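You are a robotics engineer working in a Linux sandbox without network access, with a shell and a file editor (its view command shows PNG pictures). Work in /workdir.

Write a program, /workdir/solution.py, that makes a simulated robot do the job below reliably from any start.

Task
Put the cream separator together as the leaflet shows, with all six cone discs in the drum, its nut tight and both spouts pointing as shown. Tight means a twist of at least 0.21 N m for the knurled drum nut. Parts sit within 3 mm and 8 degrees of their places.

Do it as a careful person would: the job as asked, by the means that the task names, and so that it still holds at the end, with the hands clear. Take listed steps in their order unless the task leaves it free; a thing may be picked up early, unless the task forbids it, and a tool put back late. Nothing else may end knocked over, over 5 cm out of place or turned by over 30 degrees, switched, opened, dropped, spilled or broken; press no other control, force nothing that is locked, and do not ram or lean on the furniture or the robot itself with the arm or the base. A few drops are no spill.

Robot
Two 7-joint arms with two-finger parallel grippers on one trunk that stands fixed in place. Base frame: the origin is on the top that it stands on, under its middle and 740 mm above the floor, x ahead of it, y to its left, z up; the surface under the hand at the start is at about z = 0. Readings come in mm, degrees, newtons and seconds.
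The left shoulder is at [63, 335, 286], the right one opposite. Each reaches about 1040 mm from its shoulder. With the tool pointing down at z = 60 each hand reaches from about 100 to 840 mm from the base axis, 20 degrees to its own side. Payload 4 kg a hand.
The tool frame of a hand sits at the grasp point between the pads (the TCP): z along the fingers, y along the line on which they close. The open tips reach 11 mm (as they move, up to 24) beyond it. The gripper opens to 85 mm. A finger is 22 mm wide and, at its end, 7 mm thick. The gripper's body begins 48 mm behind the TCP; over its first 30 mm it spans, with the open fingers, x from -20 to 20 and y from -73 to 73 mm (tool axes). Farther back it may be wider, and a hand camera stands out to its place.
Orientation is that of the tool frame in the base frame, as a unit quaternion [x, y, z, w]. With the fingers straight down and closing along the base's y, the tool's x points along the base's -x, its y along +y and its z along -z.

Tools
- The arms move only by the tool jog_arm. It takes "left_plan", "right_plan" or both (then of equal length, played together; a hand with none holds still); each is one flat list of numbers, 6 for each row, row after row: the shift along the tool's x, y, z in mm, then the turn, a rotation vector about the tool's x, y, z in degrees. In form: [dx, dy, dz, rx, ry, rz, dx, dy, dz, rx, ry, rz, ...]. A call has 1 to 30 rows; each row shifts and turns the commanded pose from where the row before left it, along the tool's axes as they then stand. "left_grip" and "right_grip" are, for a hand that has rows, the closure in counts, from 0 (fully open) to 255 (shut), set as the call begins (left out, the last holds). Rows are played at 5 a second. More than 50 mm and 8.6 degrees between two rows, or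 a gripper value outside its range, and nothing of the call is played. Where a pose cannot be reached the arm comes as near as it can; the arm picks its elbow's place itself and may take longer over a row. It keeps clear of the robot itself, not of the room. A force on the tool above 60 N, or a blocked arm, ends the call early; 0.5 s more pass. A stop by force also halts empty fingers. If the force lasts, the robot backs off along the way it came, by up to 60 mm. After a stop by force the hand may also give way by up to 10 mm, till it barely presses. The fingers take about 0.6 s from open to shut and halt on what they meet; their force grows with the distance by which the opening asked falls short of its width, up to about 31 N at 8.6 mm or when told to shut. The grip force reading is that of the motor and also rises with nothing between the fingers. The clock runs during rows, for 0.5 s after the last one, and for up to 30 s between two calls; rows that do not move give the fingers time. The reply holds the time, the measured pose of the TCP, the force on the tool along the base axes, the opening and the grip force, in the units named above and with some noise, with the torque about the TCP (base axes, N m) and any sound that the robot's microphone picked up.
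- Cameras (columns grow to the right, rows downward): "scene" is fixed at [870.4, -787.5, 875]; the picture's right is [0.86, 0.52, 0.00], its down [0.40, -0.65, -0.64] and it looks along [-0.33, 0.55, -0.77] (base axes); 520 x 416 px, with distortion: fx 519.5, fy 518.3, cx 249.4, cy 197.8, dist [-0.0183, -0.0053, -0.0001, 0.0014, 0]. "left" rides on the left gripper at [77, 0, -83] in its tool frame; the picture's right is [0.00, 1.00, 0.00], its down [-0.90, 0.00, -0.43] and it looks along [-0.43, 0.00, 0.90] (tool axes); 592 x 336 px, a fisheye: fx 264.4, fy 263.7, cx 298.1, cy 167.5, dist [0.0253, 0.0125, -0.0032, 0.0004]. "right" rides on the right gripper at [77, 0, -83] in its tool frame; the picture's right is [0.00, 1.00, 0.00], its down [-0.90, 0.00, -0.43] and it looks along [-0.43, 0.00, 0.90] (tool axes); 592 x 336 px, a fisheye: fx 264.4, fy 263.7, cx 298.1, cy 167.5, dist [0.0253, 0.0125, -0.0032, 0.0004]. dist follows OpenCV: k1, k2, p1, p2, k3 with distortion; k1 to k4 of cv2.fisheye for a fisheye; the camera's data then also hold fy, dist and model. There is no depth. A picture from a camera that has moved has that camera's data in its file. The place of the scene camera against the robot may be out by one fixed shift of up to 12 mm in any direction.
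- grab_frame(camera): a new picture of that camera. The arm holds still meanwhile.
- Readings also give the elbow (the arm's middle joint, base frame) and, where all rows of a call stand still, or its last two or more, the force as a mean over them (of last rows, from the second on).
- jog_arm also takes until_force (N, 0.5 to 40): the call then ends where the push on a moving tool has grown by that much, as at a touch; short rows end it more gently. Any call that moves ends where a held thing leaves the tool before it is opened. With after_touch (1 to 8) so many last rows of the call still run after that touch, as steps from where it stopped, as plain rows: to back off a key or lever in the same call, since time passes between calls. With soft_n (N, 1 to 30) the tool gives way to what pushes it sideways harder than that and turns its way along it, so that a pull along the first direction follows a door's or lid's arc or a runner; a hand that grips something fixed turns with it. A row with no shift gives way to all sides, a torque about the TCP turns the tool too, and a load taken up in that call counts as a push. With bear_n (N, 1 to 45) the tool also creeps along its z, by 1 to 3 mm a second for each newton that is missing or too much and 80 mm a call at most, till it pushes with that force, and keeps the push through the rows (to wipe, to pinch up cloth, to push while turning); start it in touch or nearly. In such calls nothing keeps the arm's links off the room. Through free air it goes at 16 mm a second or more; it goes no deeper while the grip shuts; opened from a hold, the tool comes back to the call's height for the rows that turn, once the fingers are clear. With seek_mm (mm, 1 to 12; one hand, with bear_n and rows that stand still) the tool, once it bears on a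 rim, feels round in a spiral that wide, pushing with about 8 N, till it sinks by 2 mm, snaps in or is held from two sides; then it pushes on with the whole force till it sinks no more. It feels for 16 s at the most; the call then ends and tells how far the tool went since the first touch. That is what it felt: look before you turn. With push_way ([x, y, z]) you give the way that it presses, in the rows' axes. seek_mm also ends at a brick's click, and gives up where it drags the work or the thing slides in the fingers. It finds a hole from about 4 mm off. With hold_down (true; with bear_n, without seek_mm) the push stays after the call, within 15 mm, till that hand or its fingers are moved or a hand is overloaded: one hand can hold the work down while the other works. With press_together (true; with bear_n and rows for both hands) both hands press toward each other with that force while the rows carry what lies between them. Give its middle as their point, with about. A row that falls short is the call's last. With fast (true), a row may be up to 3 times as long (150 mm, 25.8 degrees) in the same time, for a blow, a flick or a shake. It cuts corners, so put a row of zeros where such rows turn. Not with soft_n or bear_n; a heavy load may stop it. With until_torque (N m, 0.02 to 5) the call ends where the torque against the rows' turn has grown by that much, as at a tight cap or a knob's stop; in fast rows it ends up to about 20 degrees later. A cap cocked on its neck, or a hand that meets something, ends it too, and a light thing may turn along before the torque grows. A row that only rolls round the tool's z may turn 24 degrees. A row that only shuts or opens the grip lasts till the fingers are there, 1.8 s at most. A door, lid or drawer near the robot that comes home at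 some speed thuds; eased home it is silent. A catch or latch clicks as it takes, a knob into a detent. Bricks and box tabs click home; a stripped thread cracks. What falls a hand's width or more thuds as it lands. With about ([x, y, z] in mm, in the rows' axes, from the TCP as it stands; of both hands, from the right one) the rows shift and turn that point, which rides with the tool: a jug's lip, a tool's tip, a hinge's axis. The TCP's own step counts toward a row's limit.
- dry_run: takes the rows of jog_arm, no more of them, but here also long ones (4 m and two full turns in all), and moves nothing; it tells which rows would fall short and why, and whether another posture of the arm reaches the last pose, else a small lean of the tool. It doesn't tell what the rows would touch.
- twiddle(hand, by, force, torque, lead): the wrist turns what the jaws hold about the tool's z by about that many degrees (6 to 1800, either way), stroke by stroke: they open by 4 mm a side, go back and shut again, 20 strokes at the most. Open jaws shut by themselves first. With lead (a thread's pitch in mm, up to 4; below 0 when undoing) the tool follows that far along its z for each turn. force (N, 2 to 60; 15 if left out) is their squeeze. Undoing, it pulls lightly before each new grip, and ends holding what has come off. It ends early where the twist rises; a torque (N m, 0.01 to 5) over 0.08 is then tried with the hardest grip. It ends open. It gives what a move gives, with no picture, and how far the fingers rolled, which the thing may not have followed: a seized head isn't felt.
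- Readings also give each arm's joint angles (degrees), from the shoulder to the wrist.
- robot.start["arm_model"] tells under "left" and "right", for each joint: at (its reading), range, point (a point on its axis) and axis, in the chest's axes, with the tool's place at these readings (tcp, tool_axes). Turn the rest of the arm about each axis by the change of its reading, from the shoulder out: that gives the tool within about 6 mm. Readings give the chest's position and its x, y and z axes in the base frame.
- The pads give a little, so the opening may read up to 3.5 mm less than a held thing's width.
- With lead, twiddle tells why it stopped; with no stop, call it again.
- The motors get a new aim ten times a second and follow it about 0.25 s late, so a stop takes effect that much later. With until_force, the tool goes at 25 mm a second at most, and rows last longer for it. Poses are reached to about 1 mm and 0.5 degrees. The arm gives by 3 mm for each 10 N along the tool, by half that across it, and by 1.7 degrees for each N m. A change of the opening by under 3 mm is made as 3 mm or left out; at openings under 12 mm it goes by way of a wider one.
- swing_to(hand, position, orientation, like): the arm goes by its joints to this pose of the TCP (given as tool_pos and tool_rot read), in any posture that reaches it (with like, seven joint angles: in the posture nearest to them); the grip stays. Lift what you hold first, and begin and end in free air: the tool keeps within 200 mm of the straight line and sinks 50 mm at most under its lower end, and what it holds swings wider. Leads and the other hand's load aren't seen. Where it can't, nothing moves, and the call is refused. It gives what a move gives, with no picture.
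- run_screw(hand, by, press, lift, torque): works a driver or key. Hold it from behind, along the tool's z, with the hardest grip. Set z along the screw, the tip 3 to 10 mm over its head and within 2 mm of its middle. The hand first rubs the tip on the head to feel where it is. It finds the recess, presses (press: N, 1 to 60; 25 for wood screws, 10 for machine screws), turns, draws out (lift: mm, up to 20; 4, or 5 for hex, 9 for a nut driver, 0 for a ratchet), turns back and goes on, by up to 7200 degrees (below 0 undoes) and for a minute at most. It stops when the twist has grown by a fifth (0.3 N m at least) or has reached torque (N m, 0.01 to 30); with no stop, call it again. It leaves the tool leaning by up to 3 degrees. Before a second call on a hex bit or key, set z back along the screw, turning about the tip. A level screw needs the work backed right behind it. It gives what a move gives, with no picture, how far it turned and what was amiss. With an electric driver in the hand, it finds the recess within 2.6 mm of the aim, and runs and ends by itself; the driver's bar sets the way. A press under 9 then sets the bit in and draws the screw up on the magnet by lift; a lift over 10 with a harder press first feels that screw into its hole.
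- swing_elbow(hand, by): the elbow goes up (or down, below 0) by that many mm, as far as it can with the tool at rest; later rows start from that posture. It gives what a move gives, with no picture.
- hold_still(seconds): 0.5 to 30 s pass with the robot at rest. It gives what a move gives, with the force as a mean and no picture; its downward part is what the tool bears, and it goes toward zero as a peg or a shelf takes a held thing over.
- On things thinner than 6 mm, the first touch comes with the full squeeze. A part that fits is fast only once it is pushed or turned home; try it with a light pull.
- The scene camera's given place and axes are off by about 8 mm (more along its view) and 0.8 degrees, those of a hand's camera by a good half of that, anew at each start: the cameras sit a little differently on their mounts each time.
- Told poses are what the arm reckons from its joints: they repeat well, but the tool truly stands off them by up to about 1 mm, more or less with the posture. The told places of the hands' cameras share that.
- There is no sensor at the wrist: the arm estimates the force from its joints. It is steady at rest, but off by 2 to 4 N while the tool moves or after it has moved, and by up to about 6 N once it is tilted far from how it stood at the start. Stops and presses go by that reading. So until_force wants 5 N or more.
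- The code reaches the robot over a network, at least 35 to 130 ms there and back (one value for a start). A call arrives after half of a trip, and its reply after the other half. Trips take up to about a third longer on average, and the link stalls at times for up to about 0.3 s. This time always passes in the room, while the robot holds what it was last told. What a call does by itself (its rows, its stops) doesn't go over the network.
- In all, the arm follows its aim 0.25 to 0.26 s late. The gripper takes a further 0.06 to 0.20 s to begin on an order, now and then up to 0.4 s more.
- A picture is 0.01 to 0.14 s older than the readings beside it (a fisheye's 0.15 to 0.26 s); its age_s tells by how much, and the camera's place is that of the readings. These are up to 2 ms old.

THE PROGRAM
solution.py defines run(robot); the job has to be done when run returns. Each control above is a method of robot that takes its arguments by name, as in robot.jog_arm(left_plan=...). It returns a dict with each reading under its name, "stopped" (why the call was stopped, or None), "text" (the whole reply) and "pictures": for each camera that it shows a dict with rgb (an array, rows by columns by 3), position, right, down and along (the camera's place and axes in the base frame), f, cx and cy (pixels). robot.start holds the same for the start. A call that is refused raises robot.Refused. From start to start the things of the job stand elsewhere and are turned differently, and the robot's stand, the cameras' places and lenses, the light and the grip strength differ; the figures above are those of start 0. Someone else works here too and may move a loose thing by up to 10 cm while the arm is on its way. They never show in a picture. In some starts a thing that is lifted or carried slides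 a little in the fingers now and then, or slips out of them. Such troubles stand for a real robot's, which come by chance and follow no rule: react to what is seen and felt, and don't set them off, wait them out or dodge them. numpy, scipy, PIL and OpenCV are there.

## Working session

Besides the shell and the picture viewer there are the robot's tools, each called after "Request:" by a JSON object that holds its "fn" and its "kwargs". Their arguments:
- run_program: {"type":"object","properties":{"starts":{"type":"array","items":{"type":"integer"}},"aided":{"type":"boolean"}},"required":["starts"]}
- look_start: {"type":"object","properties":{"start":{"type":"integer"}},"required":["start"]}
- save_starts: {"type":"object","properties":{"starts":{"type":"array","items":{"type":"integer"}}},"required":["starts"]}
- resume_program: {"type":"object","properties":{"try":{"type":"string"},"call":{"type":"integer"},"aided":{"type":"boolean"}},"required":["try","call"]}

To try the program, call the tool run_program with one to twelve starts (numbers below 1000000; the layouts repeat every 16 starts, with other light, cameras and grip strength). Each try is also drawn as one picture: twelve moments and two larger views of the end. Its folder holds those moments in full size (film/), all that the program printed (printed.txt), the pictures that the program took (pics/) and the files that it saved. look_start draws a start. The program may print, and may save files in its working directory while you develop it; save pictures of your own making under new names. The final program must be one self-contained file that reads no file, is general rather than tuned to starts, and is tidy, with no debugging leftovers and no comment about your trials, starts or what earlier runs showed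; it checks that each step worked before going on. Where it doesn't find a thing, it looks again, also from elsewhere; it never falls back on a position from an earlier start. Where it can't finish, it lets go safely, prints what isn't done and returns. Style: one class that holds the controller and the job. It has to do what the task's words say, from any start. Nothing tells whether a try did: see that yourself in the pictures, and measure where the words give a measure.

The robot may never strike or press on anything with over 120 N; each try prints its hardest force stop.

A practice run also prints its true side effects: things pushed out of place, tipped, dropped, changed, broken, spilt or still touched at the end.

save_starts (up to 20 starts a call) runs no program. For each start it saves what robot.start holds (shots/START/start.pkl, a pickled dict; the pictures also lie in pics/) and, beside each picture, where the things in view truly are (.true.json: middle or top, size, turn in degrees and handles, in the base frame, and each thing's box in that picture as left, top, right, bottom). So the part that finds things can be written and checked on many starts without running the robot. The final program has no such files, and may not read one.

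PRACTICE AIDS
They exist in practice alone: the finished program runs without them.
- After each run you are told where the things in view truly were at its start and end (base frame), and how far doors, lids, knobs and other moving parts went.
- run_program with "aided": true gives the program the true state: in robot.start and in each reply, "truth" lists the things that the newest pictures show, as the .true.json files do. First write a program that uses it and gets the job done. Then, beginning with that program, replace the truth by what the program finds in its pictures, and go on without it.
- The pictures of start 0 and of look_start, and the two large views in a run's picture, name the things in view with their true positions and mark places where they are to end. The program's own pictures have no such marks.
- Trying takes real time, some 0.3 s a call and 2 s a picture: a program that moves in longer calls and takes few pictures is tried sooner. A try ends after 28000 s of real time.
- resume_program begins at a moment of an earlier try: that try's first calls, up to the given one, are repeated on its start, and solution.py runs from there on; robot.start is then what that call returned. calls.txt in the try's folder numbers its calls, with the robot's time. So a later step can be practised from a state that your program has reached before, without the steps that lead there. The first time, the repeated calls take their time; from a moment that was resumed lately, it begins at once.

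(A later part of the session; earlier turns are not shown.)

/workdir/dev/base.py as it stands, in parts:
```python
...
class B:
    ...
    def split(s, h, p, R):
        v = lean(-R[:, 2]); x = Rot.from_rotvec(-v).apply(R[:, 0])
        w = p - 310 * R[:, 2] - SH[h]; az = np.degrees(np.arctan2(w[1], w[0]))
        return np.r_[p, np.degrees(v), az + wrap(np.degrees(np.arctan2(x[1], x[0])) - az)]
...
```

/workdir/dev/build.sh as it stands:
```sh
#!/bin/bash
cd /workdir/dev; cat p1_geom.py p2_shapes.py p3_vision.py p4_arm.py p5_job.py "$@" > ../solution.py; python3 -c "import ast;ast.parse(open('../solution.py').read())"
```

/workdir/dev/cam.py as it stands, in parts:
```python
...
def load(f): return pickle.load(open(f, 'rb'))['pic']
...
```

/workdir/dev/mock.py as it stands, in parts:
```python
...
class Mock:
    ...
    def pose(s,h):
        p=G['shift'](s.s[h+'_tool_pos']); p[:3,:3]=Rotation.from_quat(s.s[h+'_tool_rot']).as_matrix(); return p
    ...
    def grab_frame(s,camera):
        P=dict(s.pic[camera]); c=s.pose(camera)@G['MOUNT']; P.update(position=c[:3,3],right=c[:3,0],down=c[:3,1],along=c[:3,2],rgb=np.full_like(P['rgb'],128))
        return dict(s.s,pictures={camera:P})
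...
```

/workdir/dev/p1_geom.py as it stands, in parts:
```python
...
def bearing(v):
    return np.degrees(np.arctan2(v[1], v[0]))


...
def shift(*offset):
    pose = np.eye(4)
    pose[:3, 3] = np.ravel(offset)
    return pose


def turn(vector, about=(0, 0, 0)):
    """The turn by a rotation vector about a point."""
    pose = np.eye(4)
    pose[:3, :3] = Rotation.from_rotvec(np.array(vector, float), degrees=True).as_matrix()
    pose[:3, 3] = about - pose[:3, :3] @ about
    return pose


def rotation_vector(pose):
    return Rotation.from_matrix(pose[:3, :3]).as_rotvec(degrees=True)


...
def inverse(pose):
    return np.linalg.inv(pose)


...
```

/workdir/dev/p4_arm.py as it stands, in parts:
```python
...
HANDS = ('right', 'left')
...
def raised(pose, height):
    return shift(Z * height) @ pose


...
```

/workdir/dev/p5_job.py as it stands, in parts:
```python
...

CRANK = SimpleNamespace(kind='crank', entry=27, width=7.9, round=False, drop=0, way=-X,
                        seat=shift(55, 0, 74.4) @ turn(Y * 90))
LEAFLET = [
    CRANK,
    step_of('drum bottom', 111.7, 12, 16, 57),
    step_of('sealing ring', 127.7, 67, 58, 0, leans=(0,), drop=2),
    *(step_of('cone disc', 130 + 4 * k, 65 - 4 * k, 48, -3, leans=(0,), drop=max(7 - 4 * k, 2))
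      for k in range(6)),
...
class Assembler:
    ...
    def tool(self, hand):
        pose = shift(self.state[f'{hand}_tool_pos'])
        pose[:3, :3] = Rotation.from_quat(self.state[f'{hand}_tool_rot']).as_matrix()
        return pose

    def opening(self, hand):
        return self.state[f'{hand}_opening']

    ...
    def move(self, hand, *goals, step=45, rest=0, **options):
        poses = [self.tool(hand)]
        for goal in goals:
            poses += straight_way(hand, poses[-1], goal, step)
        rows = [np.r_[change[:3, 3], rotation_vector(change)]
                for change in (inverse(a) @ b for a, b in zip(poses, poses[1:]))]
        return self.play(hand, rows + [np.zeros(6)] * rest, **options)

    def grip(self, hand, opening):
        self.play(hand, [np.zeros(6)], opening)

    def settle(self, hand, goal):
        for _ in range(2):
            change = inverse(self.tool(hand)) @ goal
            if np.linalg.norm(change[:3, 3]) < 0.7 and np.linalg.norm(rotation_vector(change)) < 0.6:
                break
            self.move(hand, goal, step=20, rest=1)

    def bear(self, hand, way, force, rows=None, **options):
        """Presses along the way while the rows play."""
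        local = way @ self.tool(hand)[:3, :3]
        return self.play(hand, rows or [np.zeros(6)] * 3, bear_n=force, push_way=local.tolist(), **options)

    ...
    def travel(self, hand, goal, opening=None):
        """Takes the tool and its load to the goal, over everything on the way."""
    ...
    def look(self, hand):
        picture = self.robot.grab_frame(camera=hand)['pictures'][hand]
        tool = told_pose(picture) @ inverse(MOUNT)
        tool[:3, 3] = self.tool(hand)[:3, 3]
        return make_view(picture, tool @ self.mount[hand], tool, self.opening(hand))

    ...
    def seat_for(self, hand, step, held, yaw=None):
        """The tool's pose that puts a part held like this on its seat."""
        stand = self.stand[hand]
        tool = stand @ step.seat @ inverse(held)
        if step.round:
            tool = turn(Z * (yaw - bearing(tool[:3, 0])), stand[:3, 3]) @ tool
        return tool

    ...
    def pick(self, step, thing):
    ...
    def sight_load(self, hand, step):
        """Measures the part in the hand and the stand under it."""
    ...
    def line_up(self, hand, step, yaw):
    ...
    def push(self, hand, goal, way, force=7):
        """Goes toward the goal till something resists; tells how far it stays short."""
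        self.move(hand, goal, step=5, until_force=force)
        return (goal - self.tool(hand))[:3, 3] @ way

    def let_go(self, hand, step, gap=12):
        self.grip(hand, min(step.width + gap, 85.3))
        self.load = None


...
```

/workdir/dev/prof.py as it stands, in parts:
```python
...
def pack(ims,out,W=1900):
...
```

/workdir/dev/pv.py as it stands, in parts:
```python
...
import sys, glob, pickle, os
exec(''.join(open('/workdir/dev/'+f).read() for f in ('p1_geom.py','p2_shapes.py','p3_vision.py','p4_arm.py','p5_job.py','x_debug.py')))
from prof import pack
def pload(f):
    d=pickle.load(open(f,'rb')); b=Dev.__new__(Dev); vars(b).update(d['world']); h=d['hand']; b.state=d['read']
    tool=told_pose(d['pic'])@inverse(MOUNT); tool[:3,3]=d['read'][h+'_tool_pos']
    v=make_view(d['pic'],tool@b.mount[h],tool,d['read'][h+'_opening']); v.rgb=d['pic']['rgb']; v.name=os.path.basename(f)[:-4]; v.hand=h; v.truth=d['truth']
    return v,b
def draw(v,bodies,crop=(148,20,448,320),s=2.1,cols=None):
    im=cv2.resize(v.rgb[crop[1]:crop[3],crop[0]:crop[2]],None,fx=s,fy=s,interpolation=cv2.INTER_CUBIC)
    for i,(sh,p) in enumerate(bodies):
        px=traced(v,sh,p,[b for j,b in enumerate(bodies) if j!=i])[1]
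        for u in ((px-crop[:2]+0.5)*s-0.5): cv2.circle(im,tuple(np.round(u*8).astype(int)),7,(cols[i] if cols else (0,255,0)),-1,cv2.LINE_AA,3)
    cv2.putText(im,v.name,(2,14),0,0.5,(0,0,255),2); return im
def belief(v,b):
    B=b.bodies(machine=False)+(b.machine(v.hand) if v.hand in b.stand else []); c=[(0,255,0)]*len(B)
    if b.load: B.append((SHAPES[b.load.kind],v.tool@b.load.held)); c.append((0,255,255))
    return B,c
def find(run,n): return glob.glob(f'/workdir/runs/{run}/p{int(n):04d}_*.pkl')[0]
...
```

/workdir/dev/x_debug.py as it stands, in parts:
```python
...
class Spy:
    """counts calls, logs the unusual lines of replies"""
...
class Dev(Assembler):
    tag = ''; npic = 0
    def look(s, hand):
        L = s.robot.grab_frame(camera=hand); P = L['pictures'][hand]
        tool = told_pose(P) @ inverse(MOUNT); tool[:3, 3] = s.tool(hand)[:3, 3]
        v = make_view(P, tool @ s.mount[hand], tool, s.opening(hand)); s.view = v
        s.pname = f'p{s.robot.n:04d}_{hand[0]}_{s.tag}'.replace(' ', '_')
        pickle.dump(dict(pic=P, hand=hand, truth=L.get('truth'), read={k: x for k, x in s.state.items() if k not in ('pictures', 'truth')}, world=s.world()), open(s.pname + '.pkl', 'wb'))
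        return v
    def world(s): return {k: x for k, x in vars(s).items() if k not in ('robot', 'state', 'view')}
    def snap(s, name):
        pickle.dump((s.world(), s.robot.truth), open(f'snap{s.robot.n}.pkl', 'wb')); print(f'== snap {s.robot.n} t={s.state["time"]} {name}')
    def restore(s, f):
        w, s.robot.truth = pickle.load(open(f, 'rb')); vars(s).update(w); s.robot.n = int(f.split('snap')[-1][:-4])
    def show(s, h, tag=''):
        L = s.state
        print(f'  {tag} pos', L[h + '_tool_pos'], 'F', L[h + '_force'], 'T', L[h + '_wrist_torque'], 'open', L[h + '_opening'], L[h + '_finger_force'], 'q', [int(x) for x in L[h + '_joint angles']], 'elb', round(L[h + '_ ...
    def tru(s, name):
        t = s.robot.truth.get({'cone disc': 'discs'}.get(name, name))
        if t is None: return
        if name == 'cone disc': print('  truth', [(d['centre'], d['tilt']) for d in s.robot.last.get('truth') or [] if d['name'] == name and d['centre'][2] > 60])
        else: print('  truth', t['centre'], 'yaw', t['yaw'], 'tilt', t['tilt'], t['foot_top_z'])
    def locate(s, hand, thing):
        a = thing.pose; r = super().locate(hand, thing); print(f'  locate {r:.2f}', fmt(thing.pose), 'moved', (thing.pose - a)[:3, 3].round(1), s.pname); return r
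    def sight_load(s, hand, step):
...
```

```bash
cd /workdir/dev
python3 - <<'E'
s=open('p5_job.py').read()
s=s.replace("entry=27, width=7.9","entry=32, width=7.9").replace("seat=shift(55, 0, 74.4)","seat=shift(50, 0, 74.4)")
open('p5_job.py','w').write(s)
s=open('x_debug.py').read()
s=s.replace("""        a = thing.pose; r = super().locate""","""        t = None
        if s.cheat and thing.kind in ('drum bottom', 'drum hood', 'float'):
            t = [t for t in s.robot.grab_frame(camera=hand).get('truth') or [] if t['name'] == thing.kind]
        if t and np.linalg.norm(t[0]['centre'][:2] - thing.pose[:2, 3]) > 6:
            print('  MOVED', t[0]['centre']); thing.pose = shift(*t[0]['centre'][:2], t[0]['foot_top_z'][0]); s.travel(hand, s.plan(s.step, thing, [hand]).above)
        a = thing.pose; r = super().locate""").replace("tag = ''; npic = 0","tag = ''; cheat = True")
s+='''    def begin(s, i):
        s.step = step = LEAFLET[i]; s.tag = step.kind; return step, [t for t in s.things if t.kind == step.kind][0]
    def rel(s, h, goal, tag=''):
        print(' ', tag, 'off', (s.tool(h) - goal)[:3, 3].round(2), rotation_vector(s.tool(h) @ inverse(goal)).round(1), 'F', s.state[h + '_force'], 'T', s.state[h + '_wrist_torque'], 'open', s.opening(h), 't', s.state['time'], 'n', s.robot.n)
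'''
open('x_debug.py','w').write(s)
E
cat > e9.py <<'E'
def run(robot):
    b = Dev(Spy(robot)); b.restore('/workdir/runs/009_start4/snap44.pkl'); h='left'; step=CRANK
    for k in range(6):
        b.sight_load(h, step)
        goal = b.seat_for(h, step, b.load.held); way = b.stand[h][:3, :3] @ step.way
        b.move(h, shift(-way * 35) @ goal, step=10); b.settle(h, shift(-way * 35) @ goal)
        short = b.push(h, shift(way * 1) @ goal, way, 5); b.rel(h, goal, 'pushed')
        if short < 3: break
        if short > 28: b.move(h, shift(-way * 36) @ goal, step=10)
    b.let_go(h, step); b.fitted.append(step)
    b.move(h, b.tool(h) @ shift(0, 0, -45), step=15); b.show(h, 'back'); b.tag='check'; b.look(h); b.tru('crank'); b.tru('separator stand')
    b.snap('crank done')
    step, thing = b.begin(1)
    plan = b.pick(step, thing); h = plan.hand; b.show(h, 'picked'); print(h, plan.yaw)
    goal = b.line_up(h, step, plan.yaw); b.show(h, 'lined'); b.tru('drum bottom')
    b.snap('lined')
    b.push(h, raised(goal, -1), -Z, 5); b.rel(h, goal, 'touch')
    b.snap('touch')
    for k in range(10):
        axis = b.stand[h][:3, 3]; change = inverse(b.tool(h)) @ turn(Z * 2, axis) @ b.tool(h)
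        b.bear(h, -Z, 5, [np.r_[change[:3, 3], rotation_vector(change)]] * 5); b.rel(h, goal, 'turn')
        if (b.tool(h) - goal)[2, 3] < 7: break
    b.look(h); b.tru('drum bottom'); b.tru('separator stand'); b.tru('crank')
    b.snap('turned')
E
./build.sh x_debug.py e9.py
```

```text
(no output)
```

Request:
{"fn": "resume_program", "kwargs": {"try": "009_start4", "call": 44, "aided": true}}

```text
start 4: the program ran to its end; ended at 106 s after 29 calls; force stops 0; side effects: cs drum is still touched; picture: runs/013_start4/film.png
truly, at the start (base frame, mm): separator stand middle [520.0, -75.0, 62.0], turned 90.0 degrees; crank middle [423.0, 149.0, 21.0], turned 88.0 degrees; drum bottom middle [471.0, -413.0, 52.0], turned 47.0 degrees; sealing ring middle [515.0, -321.0, 24.0], turned 90.0 degrees; cone disc middle [676.0, -406.0, 29.0], turned 90.0 degrees; cone disc middle [675.0, -321.0, 29.0], turned 90.0 degrees; cone disc middle [675.0, -236.0, 29.0], turned 90.0 degrees; cone disc middle [596.0, -406.0, 29.0], turned 90.0 degrees; cone disc middle [595.0, -321.0, 29.0], turned 90.0 degrees; cone disc middle [595.0, -236.0, 29.0], turned 90.0 degrees; drum hood middle [673.0, -75.0, 25.0], turned 31.0 degrees; skim milk spout middle [632.0, 171.0, 44.0], turned 38.0 degrees; cream spout middle [527.0, 180.0, 31.0], turned 138.0 degrees; float chamber middle [653.0, 369.0, 31.0], turned -144.0 degrees; float middle [410.0, -288.0, 24.0], turned 84.0 degrees; milk tank middle [446.0, 314.0, 53.0], turned 88.0 degrees
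truly, at the end (base frame, mm): separator stand middle [520.0, -75.0, 62.0], turned 90.0 degrees; crank middle [520.0, -2.0, 47.0], turned 90.0 degrees; drum bottom middle [520.0, -87.0, 160.0], turned 86.0 degrees; sealing ring middle [515.0, -321.0, 24.0], turned 90.0 degrees; cone disc middle [676.0, -406.0, 29.0], turned 90.0 degrees; cone disc middle [675.0, -321.0, 29.0], turned 90.0 degrees; cone disc middle [675.0, -236.0, 29.0], turned 90.0 degrees; cone disc middle [596.0, -406.0, 29.0], turned 90.0 degrees; cone disc middle [595.0, -321.0, 29.0], turned 90.0 degrees; cone disc middle [595.0, -236.0, 29.0], turned 90.0 degrees; drum hood middle [673.0, -75.0, 25.0], turned 31.0 degrees; skim milk spout middle [632.0, 171.0, 44.0], turned 38.0 degrees; cream spout middle [527.0, 180.0, 31.0], turned 138.0 degrees; float chamber middle [653.0, 369.0, 31.0], turned -144.0 degrees; float middle [410.0, -288.0, 24.0], turned 84.0 degrees; milk tank middle [446.0, 314.0, 53.0], turned 88.0 degrees
  sight [0.6  0.67] held d [0.47 0.07 0.49] [ 0.1 -0.9  0. ] stand d [-0.11 -0.52  0.21] open 7.9 p0045_l_crank
  settle [-0.4 -0.1 -0.1] -> [ 0.16 -0.04  0.29] [-0.02 -0.01  0.18] 1
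   ![48] stopped in row 4 (left hand): the force on the tool changed by as much as was asked; the commanded pose now lies on the row's line, as far along as the tool got
  pushed off [ 0.07 30.16 -0.7 ] [0.1 0.1 0.7] F [-1.1, 0.3, -3.0] T [-0.2, -0.24, -0.11] open 7.9 t 75.9 n 48
  sight [0.59 0.64] held d [ 0.05 -0.12 -0.31] [-0.3  0.6 -0.2] stand d [ 0.37 -0.17 -0.03] open 7.9 p0050_l_crank
  settle [ 0.6  1.2 -0.7] -> [ 0.23 -0.27  0.3 ] [0.04 0.26 0.01] 1
  pushed off [-0.69  0.63 -0.19] [-0.2 -0.2  0.2] F [1.3, 5.3, -1.0] T [-0.37, 0.09, -0.24] open 7.9 t 80.7 n 53
  back pos [459.1, -17.8, 75.0] F [0.3, 1.4, -1.9] T [-0.22, -0.19, -0.19] open 19.5 0.1 q [103, 65, 49, 121, -66, -17, -16] elb -80
  truth [520.0, -2.0, 47.0] yaw 90.0 tilt 2 [8.0, 87.0]
  truth [520.0, -75.0, 62.0] yaw 90.0 tilt 0 [0.0, 124.0]
== snap 56 t=84.5 crank done
  MOVED [443.0, -364.0, 52.0]
  locate 0.64 [ 443.98 -363.97   10.02] z[0. 0.] yaw 0.0 moved [1. 0. 0.] p0061_r_drum_bottom
  settle [-0.9 -0.3 -0.5] -> [0.12 0.17 0.21] [-0.11  0.11  0.34] 1
  settle [ 1.2  0.4 -0.8] -> [-1.08  0.27 -0.39] [ 0.   -0.34  0.34] 2
  picked pos [443.6, -363.7, 123.7] F [1.8, -2.6, -0.6] T [0.56, 0.09, -0.19] open 15.5 25.9 q [-3, 24, 2, 113, -1, 41, 6] elb -1
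right 28.56719071936815
  sight [0.56 0.57] held d [-0.14 -0.41  0.04] [ 0.1  0.2 -0. ] stand d [-0.18 -0.23  0.04] open 15.5 p0070_r_drum_bottom
  settle [ 0.3  0.3 -0. ] -> [ 0.31  0.26 -0.  ] [ 0.39 -0.07 -0.19] 0
  lined pos [519.9, -85.8, 212.3] F [0.5, 0.6, 1.0] T [0.02, -0.11, -0.04] open 15.5 26.0 q [23, 33, -7, 79, 4, 67, -2] elb -1
  truth [520.0, -86.0, 172.0] yaw 76.0 tilt 0 [131.0, 214.0]
== snap 70 t=103.2 lined
   ![71] stopped in row 5 (right hand): the force on the tool changed by as much as was asked; the commanded pose now lies on the row's line, as far along as the tool got
  touch off [0.32 0.36 9.9 ] [ 0.  -0.  -0.2] F [1.1, 0.2, 1.4] T [0.2, -0.14, -0.07] open 15.5 t 104.8 n 71
== snap 71 t=104.8 touch
  turn off [ 0.22 -0.34  6.7 ] [ 0.  -0.1 10. ] F [1.4, 0.1, 0.0] T [0.28, 0.12, 0.0] open 15.5 t 106.4 n 72
  truth [520.0, -87.0, 160.0] yaw 86.0 tilt 0 [118.0, 202.0]
  truth [520.0, -75.0, 62.0] yaw 90.0 tilt 0 [0.0, 124.0]
  truth [520.0, -2.0, 47.0] yaw 90.0 tilt 2 [8.0, 87.0]
== snap 73 t=106.4 turned
```

```bash
cd /workdir; cat runs/013_start4/printed.txt | head -c 3500
```

```text
  sight [0.6  0.67] held d [0.47 0.07 0.49] [ 0.1 -0.9  0. ] stand d [-0.11 -0.52  0.21] open 7.9 p0045_l_crank
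  settle [-0.4 -0.1 -0.1] -> [ 0.16 -0.04  0.29] [-0.02 -0.01  0.18] 1
   ![48] stopped in row 4 (left hand): the force on the tool changed by as much as was asked; the commanded pose now lies on the row's line, as far along as the tool got
  pushed off [ 0.07 30.16 -0.7 ] [0.1 0.1 0.7] F [-1.1, 0.3, -3.0] T [-0.2, -0.24, -0.11] open 7.9 t 75.9 n 48
  sight [0.59 0.64] held d [ 0.05 -0.12 -0.31] [-0.3  0.6 -0.2] stand d [ 0.37 -0.17 -0.03] open 7.9 p0050_l_crank
  settle [ 0.6  1.2 -0.7] -> [ 0.23 -0.27  0.3 ] [0.04 0.26 0.01] 1
  pushed off [-0.69  0.63 -0.19] [-0.2 -0.2  0.2] F [1.3, 5.3, -1.0] T [-0.37, 0.09, -0.24] open 7.9 t 80.7 n 53
  back pos [459.1, -17.8, 75.0] F [0.3, 1.4, -1.9] T [-0.22, -0.19, -0.19] open 19.5 0.1 q [103, 65, 49, 121, -66, -17, -16] elb -80
  truth [520.0, -2.0, 47.0] yaw 90.0 tilt 2 [8.0, 87.0]
  truth [520.0, -75.0, 62.0] yaw 90.0 tilt 0 [0.0, 124.0]
== snap 56 t=84.5 crank done
  MOVED [443.0, -364.0, 52.0]
  locate 0.64 [ 443.98 -363.97   10.02] z[0. 0.] yaw 0.0 moved [1. 0. 0.] p0061_r_drum_bottom
  settle [-0.9 -0.3 -0.5] -> [0.12 0.17 0.21] [-0.11  0.11  0.34] 1
  settle [ 1.2  0.4 -0.8] -> [-1.08  0.27 -0.39] [ 0.   -0.34  0.34] 2
  picked pos [443.6, -363.7, 123.7] F [1.8, -2.6, -0.6] T [0.56, 0.09, -0.19] open 15.5 25.9 q [-3, 24, 2, 113, -1, 41, 6] elb -1
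right 28.56719071936815
  sight [0.56 0.57] held d [-0.14 -0.41  0.04] [ 0.1  0.2 -0. ] stand d [-0.18 -0.23  0.04] open 15.5 p0070_r_drum_bottom
  settle [ 0.3  0.3 -0. ] -> [ 0.31  0.26 -0.  ] [ 0.39 -0.07 -0.19] 0
  lined pos [519.9, -85.8, 212.3] F [0.5, 0.6, 1.0] T [0.02, -0.11, -0.04] open 15.5 26.0 q [23, 33, -7, 79, 4, 67, -2] elb -1
  truth [520.0, -86.0, 172.0] yaw 76.0 tilt 0 [131.0, 214.0]
== snap 70 t=103.2 lined
   ![71] stopped in row 5 (right hand): the force on the tool changed by as much as was asked; the commanded pose now lies on the row's line, as far along as the tool got
  touch off [0.32 0.36 9.9 ] [ 0.  -0.  -0.2] F [1.1, 0.2, 1.4] T [0.2, -0.14, -0.07] open 15.5 t 104.8 n 71
== snap 71 t=104.8 touch
  turn off [ 0.22 -0.34  6.7 ] [ 0.  -0.1 10. ] F [1.4, 0.1, 0.0] T [0.28, 0.12, 0.0] open 15.5 t 106.4 n 72
  truth [520.0, -87.0, 160.0] yaw 86.0 tilt 0 [118.0, 202.0]
  truth [520.0, -75.0, 62.0] yaw 90.0 tilt 0 [0.0, 124.0]
  truth [520.0, -2.0, 47.0] yaw 90.0 tilt 2 [8.0, 87.0]
== snap 73 t=106.4 turned
```

```bash
cd /workdir/dev; cat > e10.py <<'E'
def run(robot):
    b = Dev(Spy(robot)); b.restore('/workdir/runs/013_start4/snap73.pkl'); h='right'; step=b.step
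    goal = b.seat_for(h, step, b.load.held, bearing(b.tool(h)[:3,0]))
    b.push(h, raised(goal, -2), -Z, 6); b.rel(h, goal, 'seat')
    def tr():
        b.robot.grab_frame(camera='scene'); b.tru('drum bottom'); b.tru('separator stand'); b.tru('crank')
    for k in range(3):
        b.move(h, turn(Z * 8, b.stand[h][:3, 3]) @ b.tool(h), rest=2); b.rel(h, goal, 'turn'); tr()
    b.move(h, turn(Z * -22, b.stand[h][:3, 3]) @ b.tool(h), rest=2); b.rel(h, goal, 'turn'); tr()
    b.let_go(h, step); b.fitted.append(step); b.move(h, raised(b.tool(h), 45)); b.look(h); tr()
    b.snap('drum done')
    step, thing = b.begin(2)
    plan = b.pick(step, thing); h = plan.hand; b.show(h, 'picked'); print(h, plan.yaw); b.look(h); b.tru('sealing ring')
    goal = b.line_up(h, step, plan.yaw); b.show(h, 'lined'); b.tru('sealing ring')
    b.snap('lined')
    b.push(h, raised(goal, -1), -Z, 5); b.rel(h, goal, 'touch'); b.look(h); b.tru('sealing ring')
    b.let_go(h, step); b.fitted.append(step); b.move(h, raised(b.tool(h), 80)); b.look(h); b.tru('sealing ring')
    b.snap('ring done')
E
./build.sh x_debug.py e10.py
```

```text
(no output)
```

Request:
{"fn": "resume_program", "kwargs": {"try": "013_start4", "call": 73, "aided": true}}

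```text
start 4: the program ran to its end; ended at 130 s after 27 calls; force stops 0; side effects: cs seal on the floor; picture: runs/014_start4/film.png
truly, at the start (base frame, mm): separator stand middle [520.0, -75.0, 62.0], turned 90.0 degrees; crank middle [423.0, 149.0, 21.0], turned 88.0 degrees; drum bottom middle [471.0, -413.0, 52.0], turned 47.0 degrees; sealing ring middle [515.0, -321.0, 24.0], turned 90.0 degrees; cone disc middle [676.0, -406.0, 29.0], turned 90.0 degrees; cone disc middle [675.0, -321.0, 29.0], turned 90.0 degrees; cone disc middle [675.0, -236.0, 29.0], turned 90.0 degrees; cone disc middle [596.0, -406.0, 29.0], turned 90.0 degrees; cone disc middle [595.0, -321.0, 29.0], turned 90.0 degrees; cone disc middle [595.0, -236.0, 29.0], turned 90.0 degrees; drum hood middle [673.0, -75.0, 25.0], turned 31.0 degrees; skim milk spout middle [632.0, 171.0, 44.0], turned 38.0 degrees; cream spout middle [527.0, 180.0, 31.0], turned 138.0 degrees; float chamber middle [653.0, 369.0, 31.0], turned -144.0 degrees; float middle [410.0, -288.0, 24.0], turned 84.0 degrees; milk tank middle [446.0, 314.0, 53.0], turned 88.0 degrees
truly, at the end (base frame, mm): separator stand middle [520.0, -75.0, 62.0], turned 90.0 degrees; crank middle [520.0, -2.0, 47.0], turned 90.0 degrees; drum bottom middle [520.0, -86.0, 154.0], turned 81.0 degrees; cone disc middle [676.0, -406.0, 29.0], turned 90.0 degrees; cone disc middle [675.0, -321.0, 29.0], turned 90.0 degrees; cone disc middle [675.0, -236.0, 29.0], turned 91.0 degrees; cone disc middle [596.0, -406.0, 29.0], turned 90.0 degrees; cone disc middle [595.0, -322.0, 29.0], turned 80.0 degrees; cone disc middle [595.0, -236.0, 29.0], turned 90.0 degrees; drum hood middle [673.0, -75.0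, 25.0], turned 31.0 degrees; skim milk spout middle [632.0, 171.0, 44.0], turned 38.0 degrees; cream spout middle [527.0, 180.0, 31.0], turned 138.0 degrees; float chamber middle [653.0, 369.0, 31.0], turned -144.0 degrees; float middle [410.0, -288.0, 24.0], turned 84.0 degrees; milk tank middle [446.0, 314.0, 53.0], turned 88.0 degrees; tap rod middle [435.0, -237.0, 57.0], turned 90.0 degrees
  -0.1 15.6] F [1.4, -1.9, 3.1] T [0.28, 0.36, -0.25] open 15.5 t 109.8 n 77
  truth [520.0, -86.0, 154.0] yaw 99.0 tilt 0 [112.0, 195.0]
  truth [520.0, -75.0, 62.0] yaw 90.0 tilt 0 [0.0, 124.0]
  truth [520.0, -2.0, 47.0] yaw 90.0 tilt 2 [8.0, 87.0]
  turn off [ 0.65  0.75 -0.  ] [-0.1  0.1 23.9] F [3.0, -0.5, 3.7] T [0.44, 0.26, -0.32] open 15.8 t 111.1 n 79
  truth [520.0, -86.0, 154.0] yaw 99.0 tilt 0 [112.0, 195.0]
  truth [520.0, -75.0, 62.0] yaw 90.0 tilt 0 [0.0, 124.0]
  truth [520.0, -2.0, 47.0] yaw 90.0 tilt 2 [8.0, 87.0]
  turn off [ 0.45  0.65 -0.1 ] [ 0.1 -0.2  2.4] F [5.6, -0.8, 3.4] T [0.32, 0.41, -0.01] open 15.5 t 112.7 n 81
  truth [520.0, -86.0, 154.0] yaw 81.0 tilt 0 [112.0, 195.0]
  truth [520.0, -75.0, 62.0] yaw 90.0 tilt 0 [0.0, 124.0]
  truth [520.0, -2.0, 47.0] yaw 90.0 tilt 2 [8.0, 87.0]
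  truth [520.0, -86.0, 154.0] yaw 81.0 tilt 0 [112.0, 195.0]
  truth [520.0, -75.0, 62.0] yaw 90.0 tilt 0 [0.0, 124.0]
  truth [520.0, -2.0, 47.0] yaw 90.0 tilt 2 [8.0, 87.0]
== snap 86 t=115.4 drum done
  locate 0.63 [ 515.57 -320.74   22.04] z[ 0. -0.] yaw 90.0 moved [0.6 0.3 0. ] p0088_r_sealing_ring
  settle [ 0.5  0.1 -0.1] -> [ 0.53  0.14 -0.11] [-0.   -0.11  0.11] 0
  settle [-0.1 -0.2 -0.5] -> [-0.07 -0.16 -0.51] [-0.   -0.11  0.11] 0
   ![92] heard: thud | stopped in row 3 (right hand): the held thing left the tool; the commanded pose is now the measured one
  picked pos [514.9, -320.8, 63.7] F [1.8, 0.1, 2.3] T [0.1, 0.21, -0.17] open 8.9 2.6 q [1, 37, 0, 103, 0, 38, 0] elb -1
right 28.553949767099514
  truth [1098.0, 646.0, -305.0] yaw 60.0 tilt 67 [-342.0, -267.0]
   ![94] heard: thud, thud, thud
  sight [0.02 0.52] held d [-0.43 -0.03 -0.04] [-0.  -0.4 -0. ] stand d [ 0.05 -0.1   0.05] open 0.0 p0095_r_sealing_ring
  settle [-0.2  0.2  0.4] -> [-0.22  0.19  0.35] [-0.16  0.44 -0.18] 0
  lined pos [520.5, -85.7, 222.5] F [0.9, -0.3, 1.4] T [0.22, 0.12, -0.04] open 0.0 21.4 q [23, 32, -7, 77, 4, 69, -2] elb -1
  truth [1098.0, 646.0, -305.0] yaw 60.0 tilt 67 [-342.0, -267.0]
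== snap 95 t=125.9 lined
   ![96] stopped in row 3 (right hand): the force on the tool changed by as much as was asked; the commanded pose now lies on the row's line, as far along as the tool got
  touch off [-0.21  0.37 71.15] [-0.2  0.4 -0.2] F [0.3, -0.9, 3.1] T [0.35, 0.01, 0.09] open 0.0 t 127.1 n 96
  truth [1098.0, 646.0, -305.0] yaw 60.0 tilt 67 [-342.0, -267.0]
  truth [1098.0, 646.0, -305.0] yaw 60.0 tilt 67 [-342.0, -267.0]
== snap 100 t=129.7 ring done
```

```bash
cd /workdir; cat runs/014_start4/printed.txt | head -c 1800
```

```text
  seat off [0.25 0.35 0.1 ] [-0.1 -0.1 -0. ] F [2.0, -2.2, 5.6] T [0.32, 0.2, -0.01] open 15.5 t 107.4 n 74
  turn off [0.65 0.55 0.1 ] [0.1 0.1 8. ] F [2.6, -2.5, 4.2] T [0.28, 0.39, 0.01] open 15.5 t 108.6 n 75
  truth [520.0, -86.0, 154.0] yaw 94.0 tilt 0 [112.0, 195.0]
  truth [520.0, -75.0, 62.0] yaw 90.0 tilt 0 [0.0, 124.0]
  truth [520.0, -2.0, 47.0] yaw 90.0 tilt 2 [8.0, 87.0]
  turn off [0.35 0.45 0.1 ] [ 0.  -0.1 15.6] F [1.4, -1.9, 3.1] T [0.28, 0.36, -0.25] open 15.5 t 109.8 n 77
  truth [520.0, -86.0, 154.0] yaw 99.0 tilt 0 [112.0, 195.0]
  truth [520.0, -75.0, 62.0] yaw 90.0 tilt 0 [0.0, 124.0]
  truth [520.0, -2.0, 47.0] yaw 90.0 tilt 2 [8.0, 87.0]
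  turn off [ 0.65  0.75 -0.  ] [-0.1  0.1 23.9] F [3.0, -0.5, 3.7] T [0.44, 0.26, -0.32] open 15.8 t 111.1 n 79
  truth [520.0, -86.0, 154.0] yaw 99.0 tilt 0 [112.0, 195.0]
  truth [520.0, -75.0, 62.0] yaw 90.0 tilt 0 [0.0, 124.0]
  truth [520.0, -2.0, 47.0] yaw 90.0 tilt 2 [8.0, 87.0]
  turn off [ 0.45  0.65 -0.1 ] [ 0.1 -0.2  2.4] F [5.6, -0.8, 3.4] T [0.32, 0.41, -0.01] open 15.5 t 112.7 n 81
  truth [520.0, -86.0, 154.0] yaw 81.0 tilt 0 [112.0, 195.0]
  truth [520.0, -75.0, 62.0] yaw 90.0 tilt 0 [0.0, 124.0]
  truth [520.0, -2.0, 47.0] yaw 90.0 tilt 2 [8.0, 87.0]
  truth [520.0, -86.0, 154.0] yaw 81.0 tilt 0 [112.0, 195.0]
  truth [520.0, -75.0, 62.0] yaw 90.0 tilt 0 [0.0, 124.0]
  truth [520.0, -2.0, 47.0] yaw 90.0 tilt 2 [8.0, 87.0]
== snap 86 t=115.4 drum done
  locate 0.63 [ 515.57 -320.74   22.04] z[ 0. -0.] yaw 90.0 moved [0.6 0.3 0. ] p0088_r_sealing_ring
  settle [ 0.5  0.1 -0.1] -> [ 0.53  0.14 -0.11] [-0.   -0.11  0.11] 0
  settle [-0.1 -0.2 -0.5] -> [-0.07 -0.16 -0.51] [-0.   -0.11  0.11] 0
   ![92] heard: thud | stopped in row 3 (right hand): the held thing left the tool; the commanded pose is n
```

```bash
cd /workdir/dev; ls ../runs/014_start4 ../runs/014_start4/film; sed -n 85,94p ../runs/014_start4/calls.txt | cut -c1-300; python3 - <<'E'
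import pv, cv2
from pv import *
ims=[]
v,b=pload(find('014_start4',88)); ims.append(draw(v,[],crop=(190,60,410,250),s=3))
v,b=pload(find('014_start4',93)); ims.append(draw(v,[],crop=(190,60,410,250),s=3))
import pickle
for f in ('004_start4/r_ring_b','006_start4/r_ring1'):
    try:
        P=pickle.load(open(f'../runs/{f}.pkl','rb'))['pic']['rgb']; ims.append(cv2.resize(P[40:260,170:430],None,fx=2.5,fy=2.5,interpolation=cv2.INTER_CUBIC))
    except Exception as e: print(e)
pack(ims,'../v/a.png',1400)
E
```

```text
../runs/014_start4:
calls.txt
film
film.png
p0085_r_drum_bottom.pkl
p0088_r_sealing_ring.pkl
p0093_r_sealing_ring.pkl
p0095_r_sealing_ring.pkl
p0097_r_sealing_ring.pkl
p0100_r_sealing_ring.pkl
pics
printed.txt
snap100.pkl
snap86.pkl
snap95.pkl
solution.py

../runs/014_start4/film:
00_73s.png
01_78s.png
02_85s.png
03_97s.png
04_103s.png
05_109s.png
06_110s.png
07_111s.png
08_113s.png
09_122s.png
10_129s.png
11_130s.png
85 115.5 s grab_frame
86 115.5 s grab_frame
87 118.4 s jog_arm
88 118.5 s grab_frame
89 119.5 s jog_arm
90 120.6 s jog_arm
91 122.1 s jog_arm
92 123.0 s jog_arm
93 123.1 s grab_frame
94 125.9 s jog_arm
```

View /workdir/v/a.png

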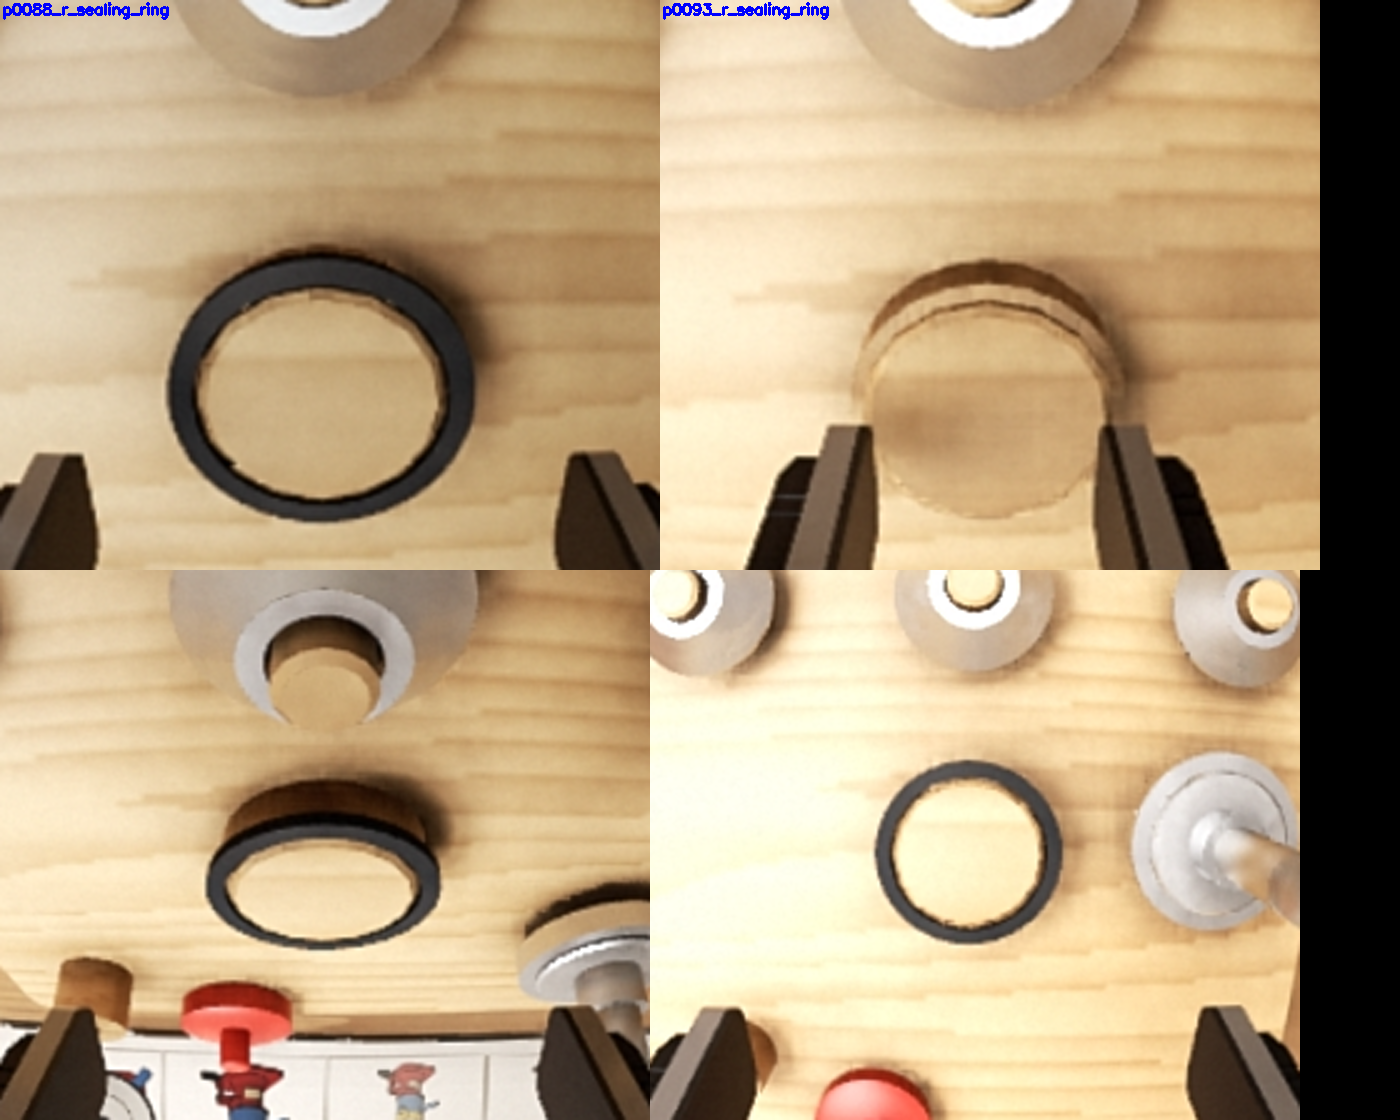

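```bash
cd /workdir/dev; cat > e11.py <<'E'
def run(robot):
    b = Dev(Spy(robot)); b.restore('/workdir/runs/014_start4/snap86.pkl')
    step, thing = b.begin(2); step.tips = -3
    plan = b.plan(step, thing, HANDS); h = plan.hand
    b.travel(h, plan.above, plan.wide); b.locate(h, thing)
    tool = thing.pose @ plan.grasp
    b.move(h, raised(tool, 10), tool, step=10, rest=1); b.settle(h, tool); b.snap('around')
    b.grip(h, 56); b.show(h, 'grip 56'); b.look(h)
    b.move(h, raised(b.tool(h), 12), step=4); b.show(h, 'lifted'); b.look(h); b.tru('sealing ring')
    for w in (53, 50, 47):
        b.grip(h, w); b.show(h, f'grip {w}'); b.look(h); b.tru('sealing ring')
E
./build.sh x_debug.py e11.py
```

```text
(no output)
```

Request:
{"fn": "resume_program", "kwargs": {"try": "014_start4", "call": 86, "aided": true}}

```text
start 4: the program ran to its end; ended at 127 s after 14 calls; force stops 0; side effects: none; picture: runs/015_start4/film.png
truly, at the start (base frame, mm): separator stand middle [520.0, -75.0, 62.0], turned 90.0 degrees; crank middle [423.0, 149.0, 21.0], turned 88.0 degrees; drum bottom middle [471.0, -413.0, 52.0], turned 47.0 degrees; sealing ring middle [515.0, -321.0, 24.0], turned 90.0 degrees; cone disc middle [676.0, -406.0, 29.0], turned 90.0 degrees; cone disc middle [675.0, -321.0, 29.0], turned 90.0 degrees; cone disc middle [675.0, -236.0, 29.0], turned 90.0 degrees; cone disc middle [596.0, -406.0, 29.0], turned 90.0 degrees; cone disc middle [595.0, -321.0, 29.0], turned 90.0 degrees; cone disc middle [595.0, -236.0, 29.0], turned 90.0 degrees; drum hood middle [673.0, -75.0, 25.0], turned 31.0 degrees; skim milk spout middle [632.0, 171.0, 44.0], turned 38.0 degrees; cream spout middle [527.0, 180.0, 31.0], turned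 138.0 degrees; float chamber middle [653.0, 369.0, 31.0], turned -144.0 degrees; float middle [410.0, -288.0, 24.0], turned 84.0 degrees; milk tank middle [446.0, 314.0, 53.0], turned 88.0 degrees
truly, at the end (base frame, mm): separator stand middle [520.0, -75.0, 62.0], turned 90.0 degrees; crank middle [520.0, -2.0, 47.0], turned 90.0 degrees; drum bottom middle [520.0, -86.0, 154.0], turned 81.0 degrees; sealing ring middle [515.0, -322.0, 24.0], turned 90.0 degrees; cone disc middle [676.0, -406.0, 29.0], turned 90.0 degrees; cone disc middle [675.0, -321.0, 29.0], turned 90.0 degrees; cone disc middle [675.0, -236.0, 29.0], turned 90.0 degrees; cone disc middle [596.0, -406.0, 29.0], turned 90.0 degrees; cone disc middle [595.0, -321.0, 29.0], turned 90.0 degrees; cone disc middle [595.0, -236.0, 29.0], turned 90.0 degrees; drum hood middle [673.0, -75.0, 25.0], turned 31.0 degrees; skim milk spout middle [632.0, 171.0, 44.0], turned 38.0 degrees; cream spout middle [527.0, 180.0, 31.0], turned 138.0 degrees; float chamber middle [653.0, 369.0, 31.0], turned -144.0 degrees; float middle [410.0, -288.0, 24.0], turned 84.0 degrees; milk tank middle [446.0, 314.0, 53.0], turned 88.0 degrees
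  locate 0.60 [ 514.71 -321.02   22.06] z[ 0. -0.] yaw 90.0 moved [-0.3 -0.   0.1] p0088_r_sealing_ring
  settle [ 0.3  0.8 -0.2] -> [-0.21 -0.28 -0.03] [ 0.34 -0.    0.11] 1
== snap 90 t=120.8 around
  grip 56 pos [514.6, -321.4, 38.5] F [2.1, 0.1, 0.0] T [0.04, 0.21, -0.03] open 58.1 3.0 q [0, 40, 0, 104, 0, 35, 0] elb -1
   ![93] stopped in row 3 (right hand): the held thing left the tool; the commanded pose is now the measured one
  lifted pos [514.5, -321.4, 50.9] F [1.4, 0.7, 1.1] T [-0.02, 0.16, -0.19] open 54.1 0.0 q [0, 39, 0, 103, 0, 36, 0] elb -1
  truth [515.0, -322.0, 24.0] yaw 90.0 tilt 0 [22.0, 26.0]
  grip 53 pos [514.5, -321.4, 50.9] F [1.2, 0.6, 0.9] T [0.01, 0.14, -0.18] open 52.8 0.0 q [0, 39, 0, 103, 0, 36, 0] elb -1
  truth [515.0, -322.0, 24.0] yaw 90.0 tilt 0 [22.0, 26.0]
  grip 50 pos [514.5, -321.4, 50.9] F [1.3, 0.6, 1.1] T [0.01, 0.17, -0.18] open 49.5 0.0 q [0, 39, 0, 103, 0, 36, 0] elb -1
  truth [515.0, -322.0, 24.0] yaw 90.0 tilt 0 [22.0, 26.0]
  grip 47 pos [514.4, -321.4, 50.9] F [1.3, 0.6, 1.1] T [0.0, 0.14, -0.21] open 46.9 0.2 q [0, 39, 0, 103, 0, 36, 0] elb -1
  truth [515.0, -322.0, 24.0] yaw 90.0 tilt 0 [22.0, 26.0]
```

```bash
cd /workdir/dev; cat > pc.py <<'E'
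"""pc.py run x0 y0 x1 y1 scale [n...]: raw crops"""
from pv import *
run=sys.argv[1]; c=tuple(map(int,sys.argv[2:6])); s=float(sys.argv[6]); ns=[a for a in sys.argv[7:] if a!='fit']
fs=[find(*(n.split(':') if ':' in n else (run,n))) for n in ns] or sorted(glob.glob(f'/workdir/runs/{run}/p0*.pkl'))
ims=[]
for f in fs:
    v,b=pload(f); B,col=belief(v,b) if 'fit' in sys.argv else ([],None); ims.append(draw(v,B,crop=c,s=s,cols=col))
pack(ims,'/workdir/v/a.png',1600)
E
python3 pc.py 015_start4 190 90 410 250 2.4
```

```text
(no output)
```

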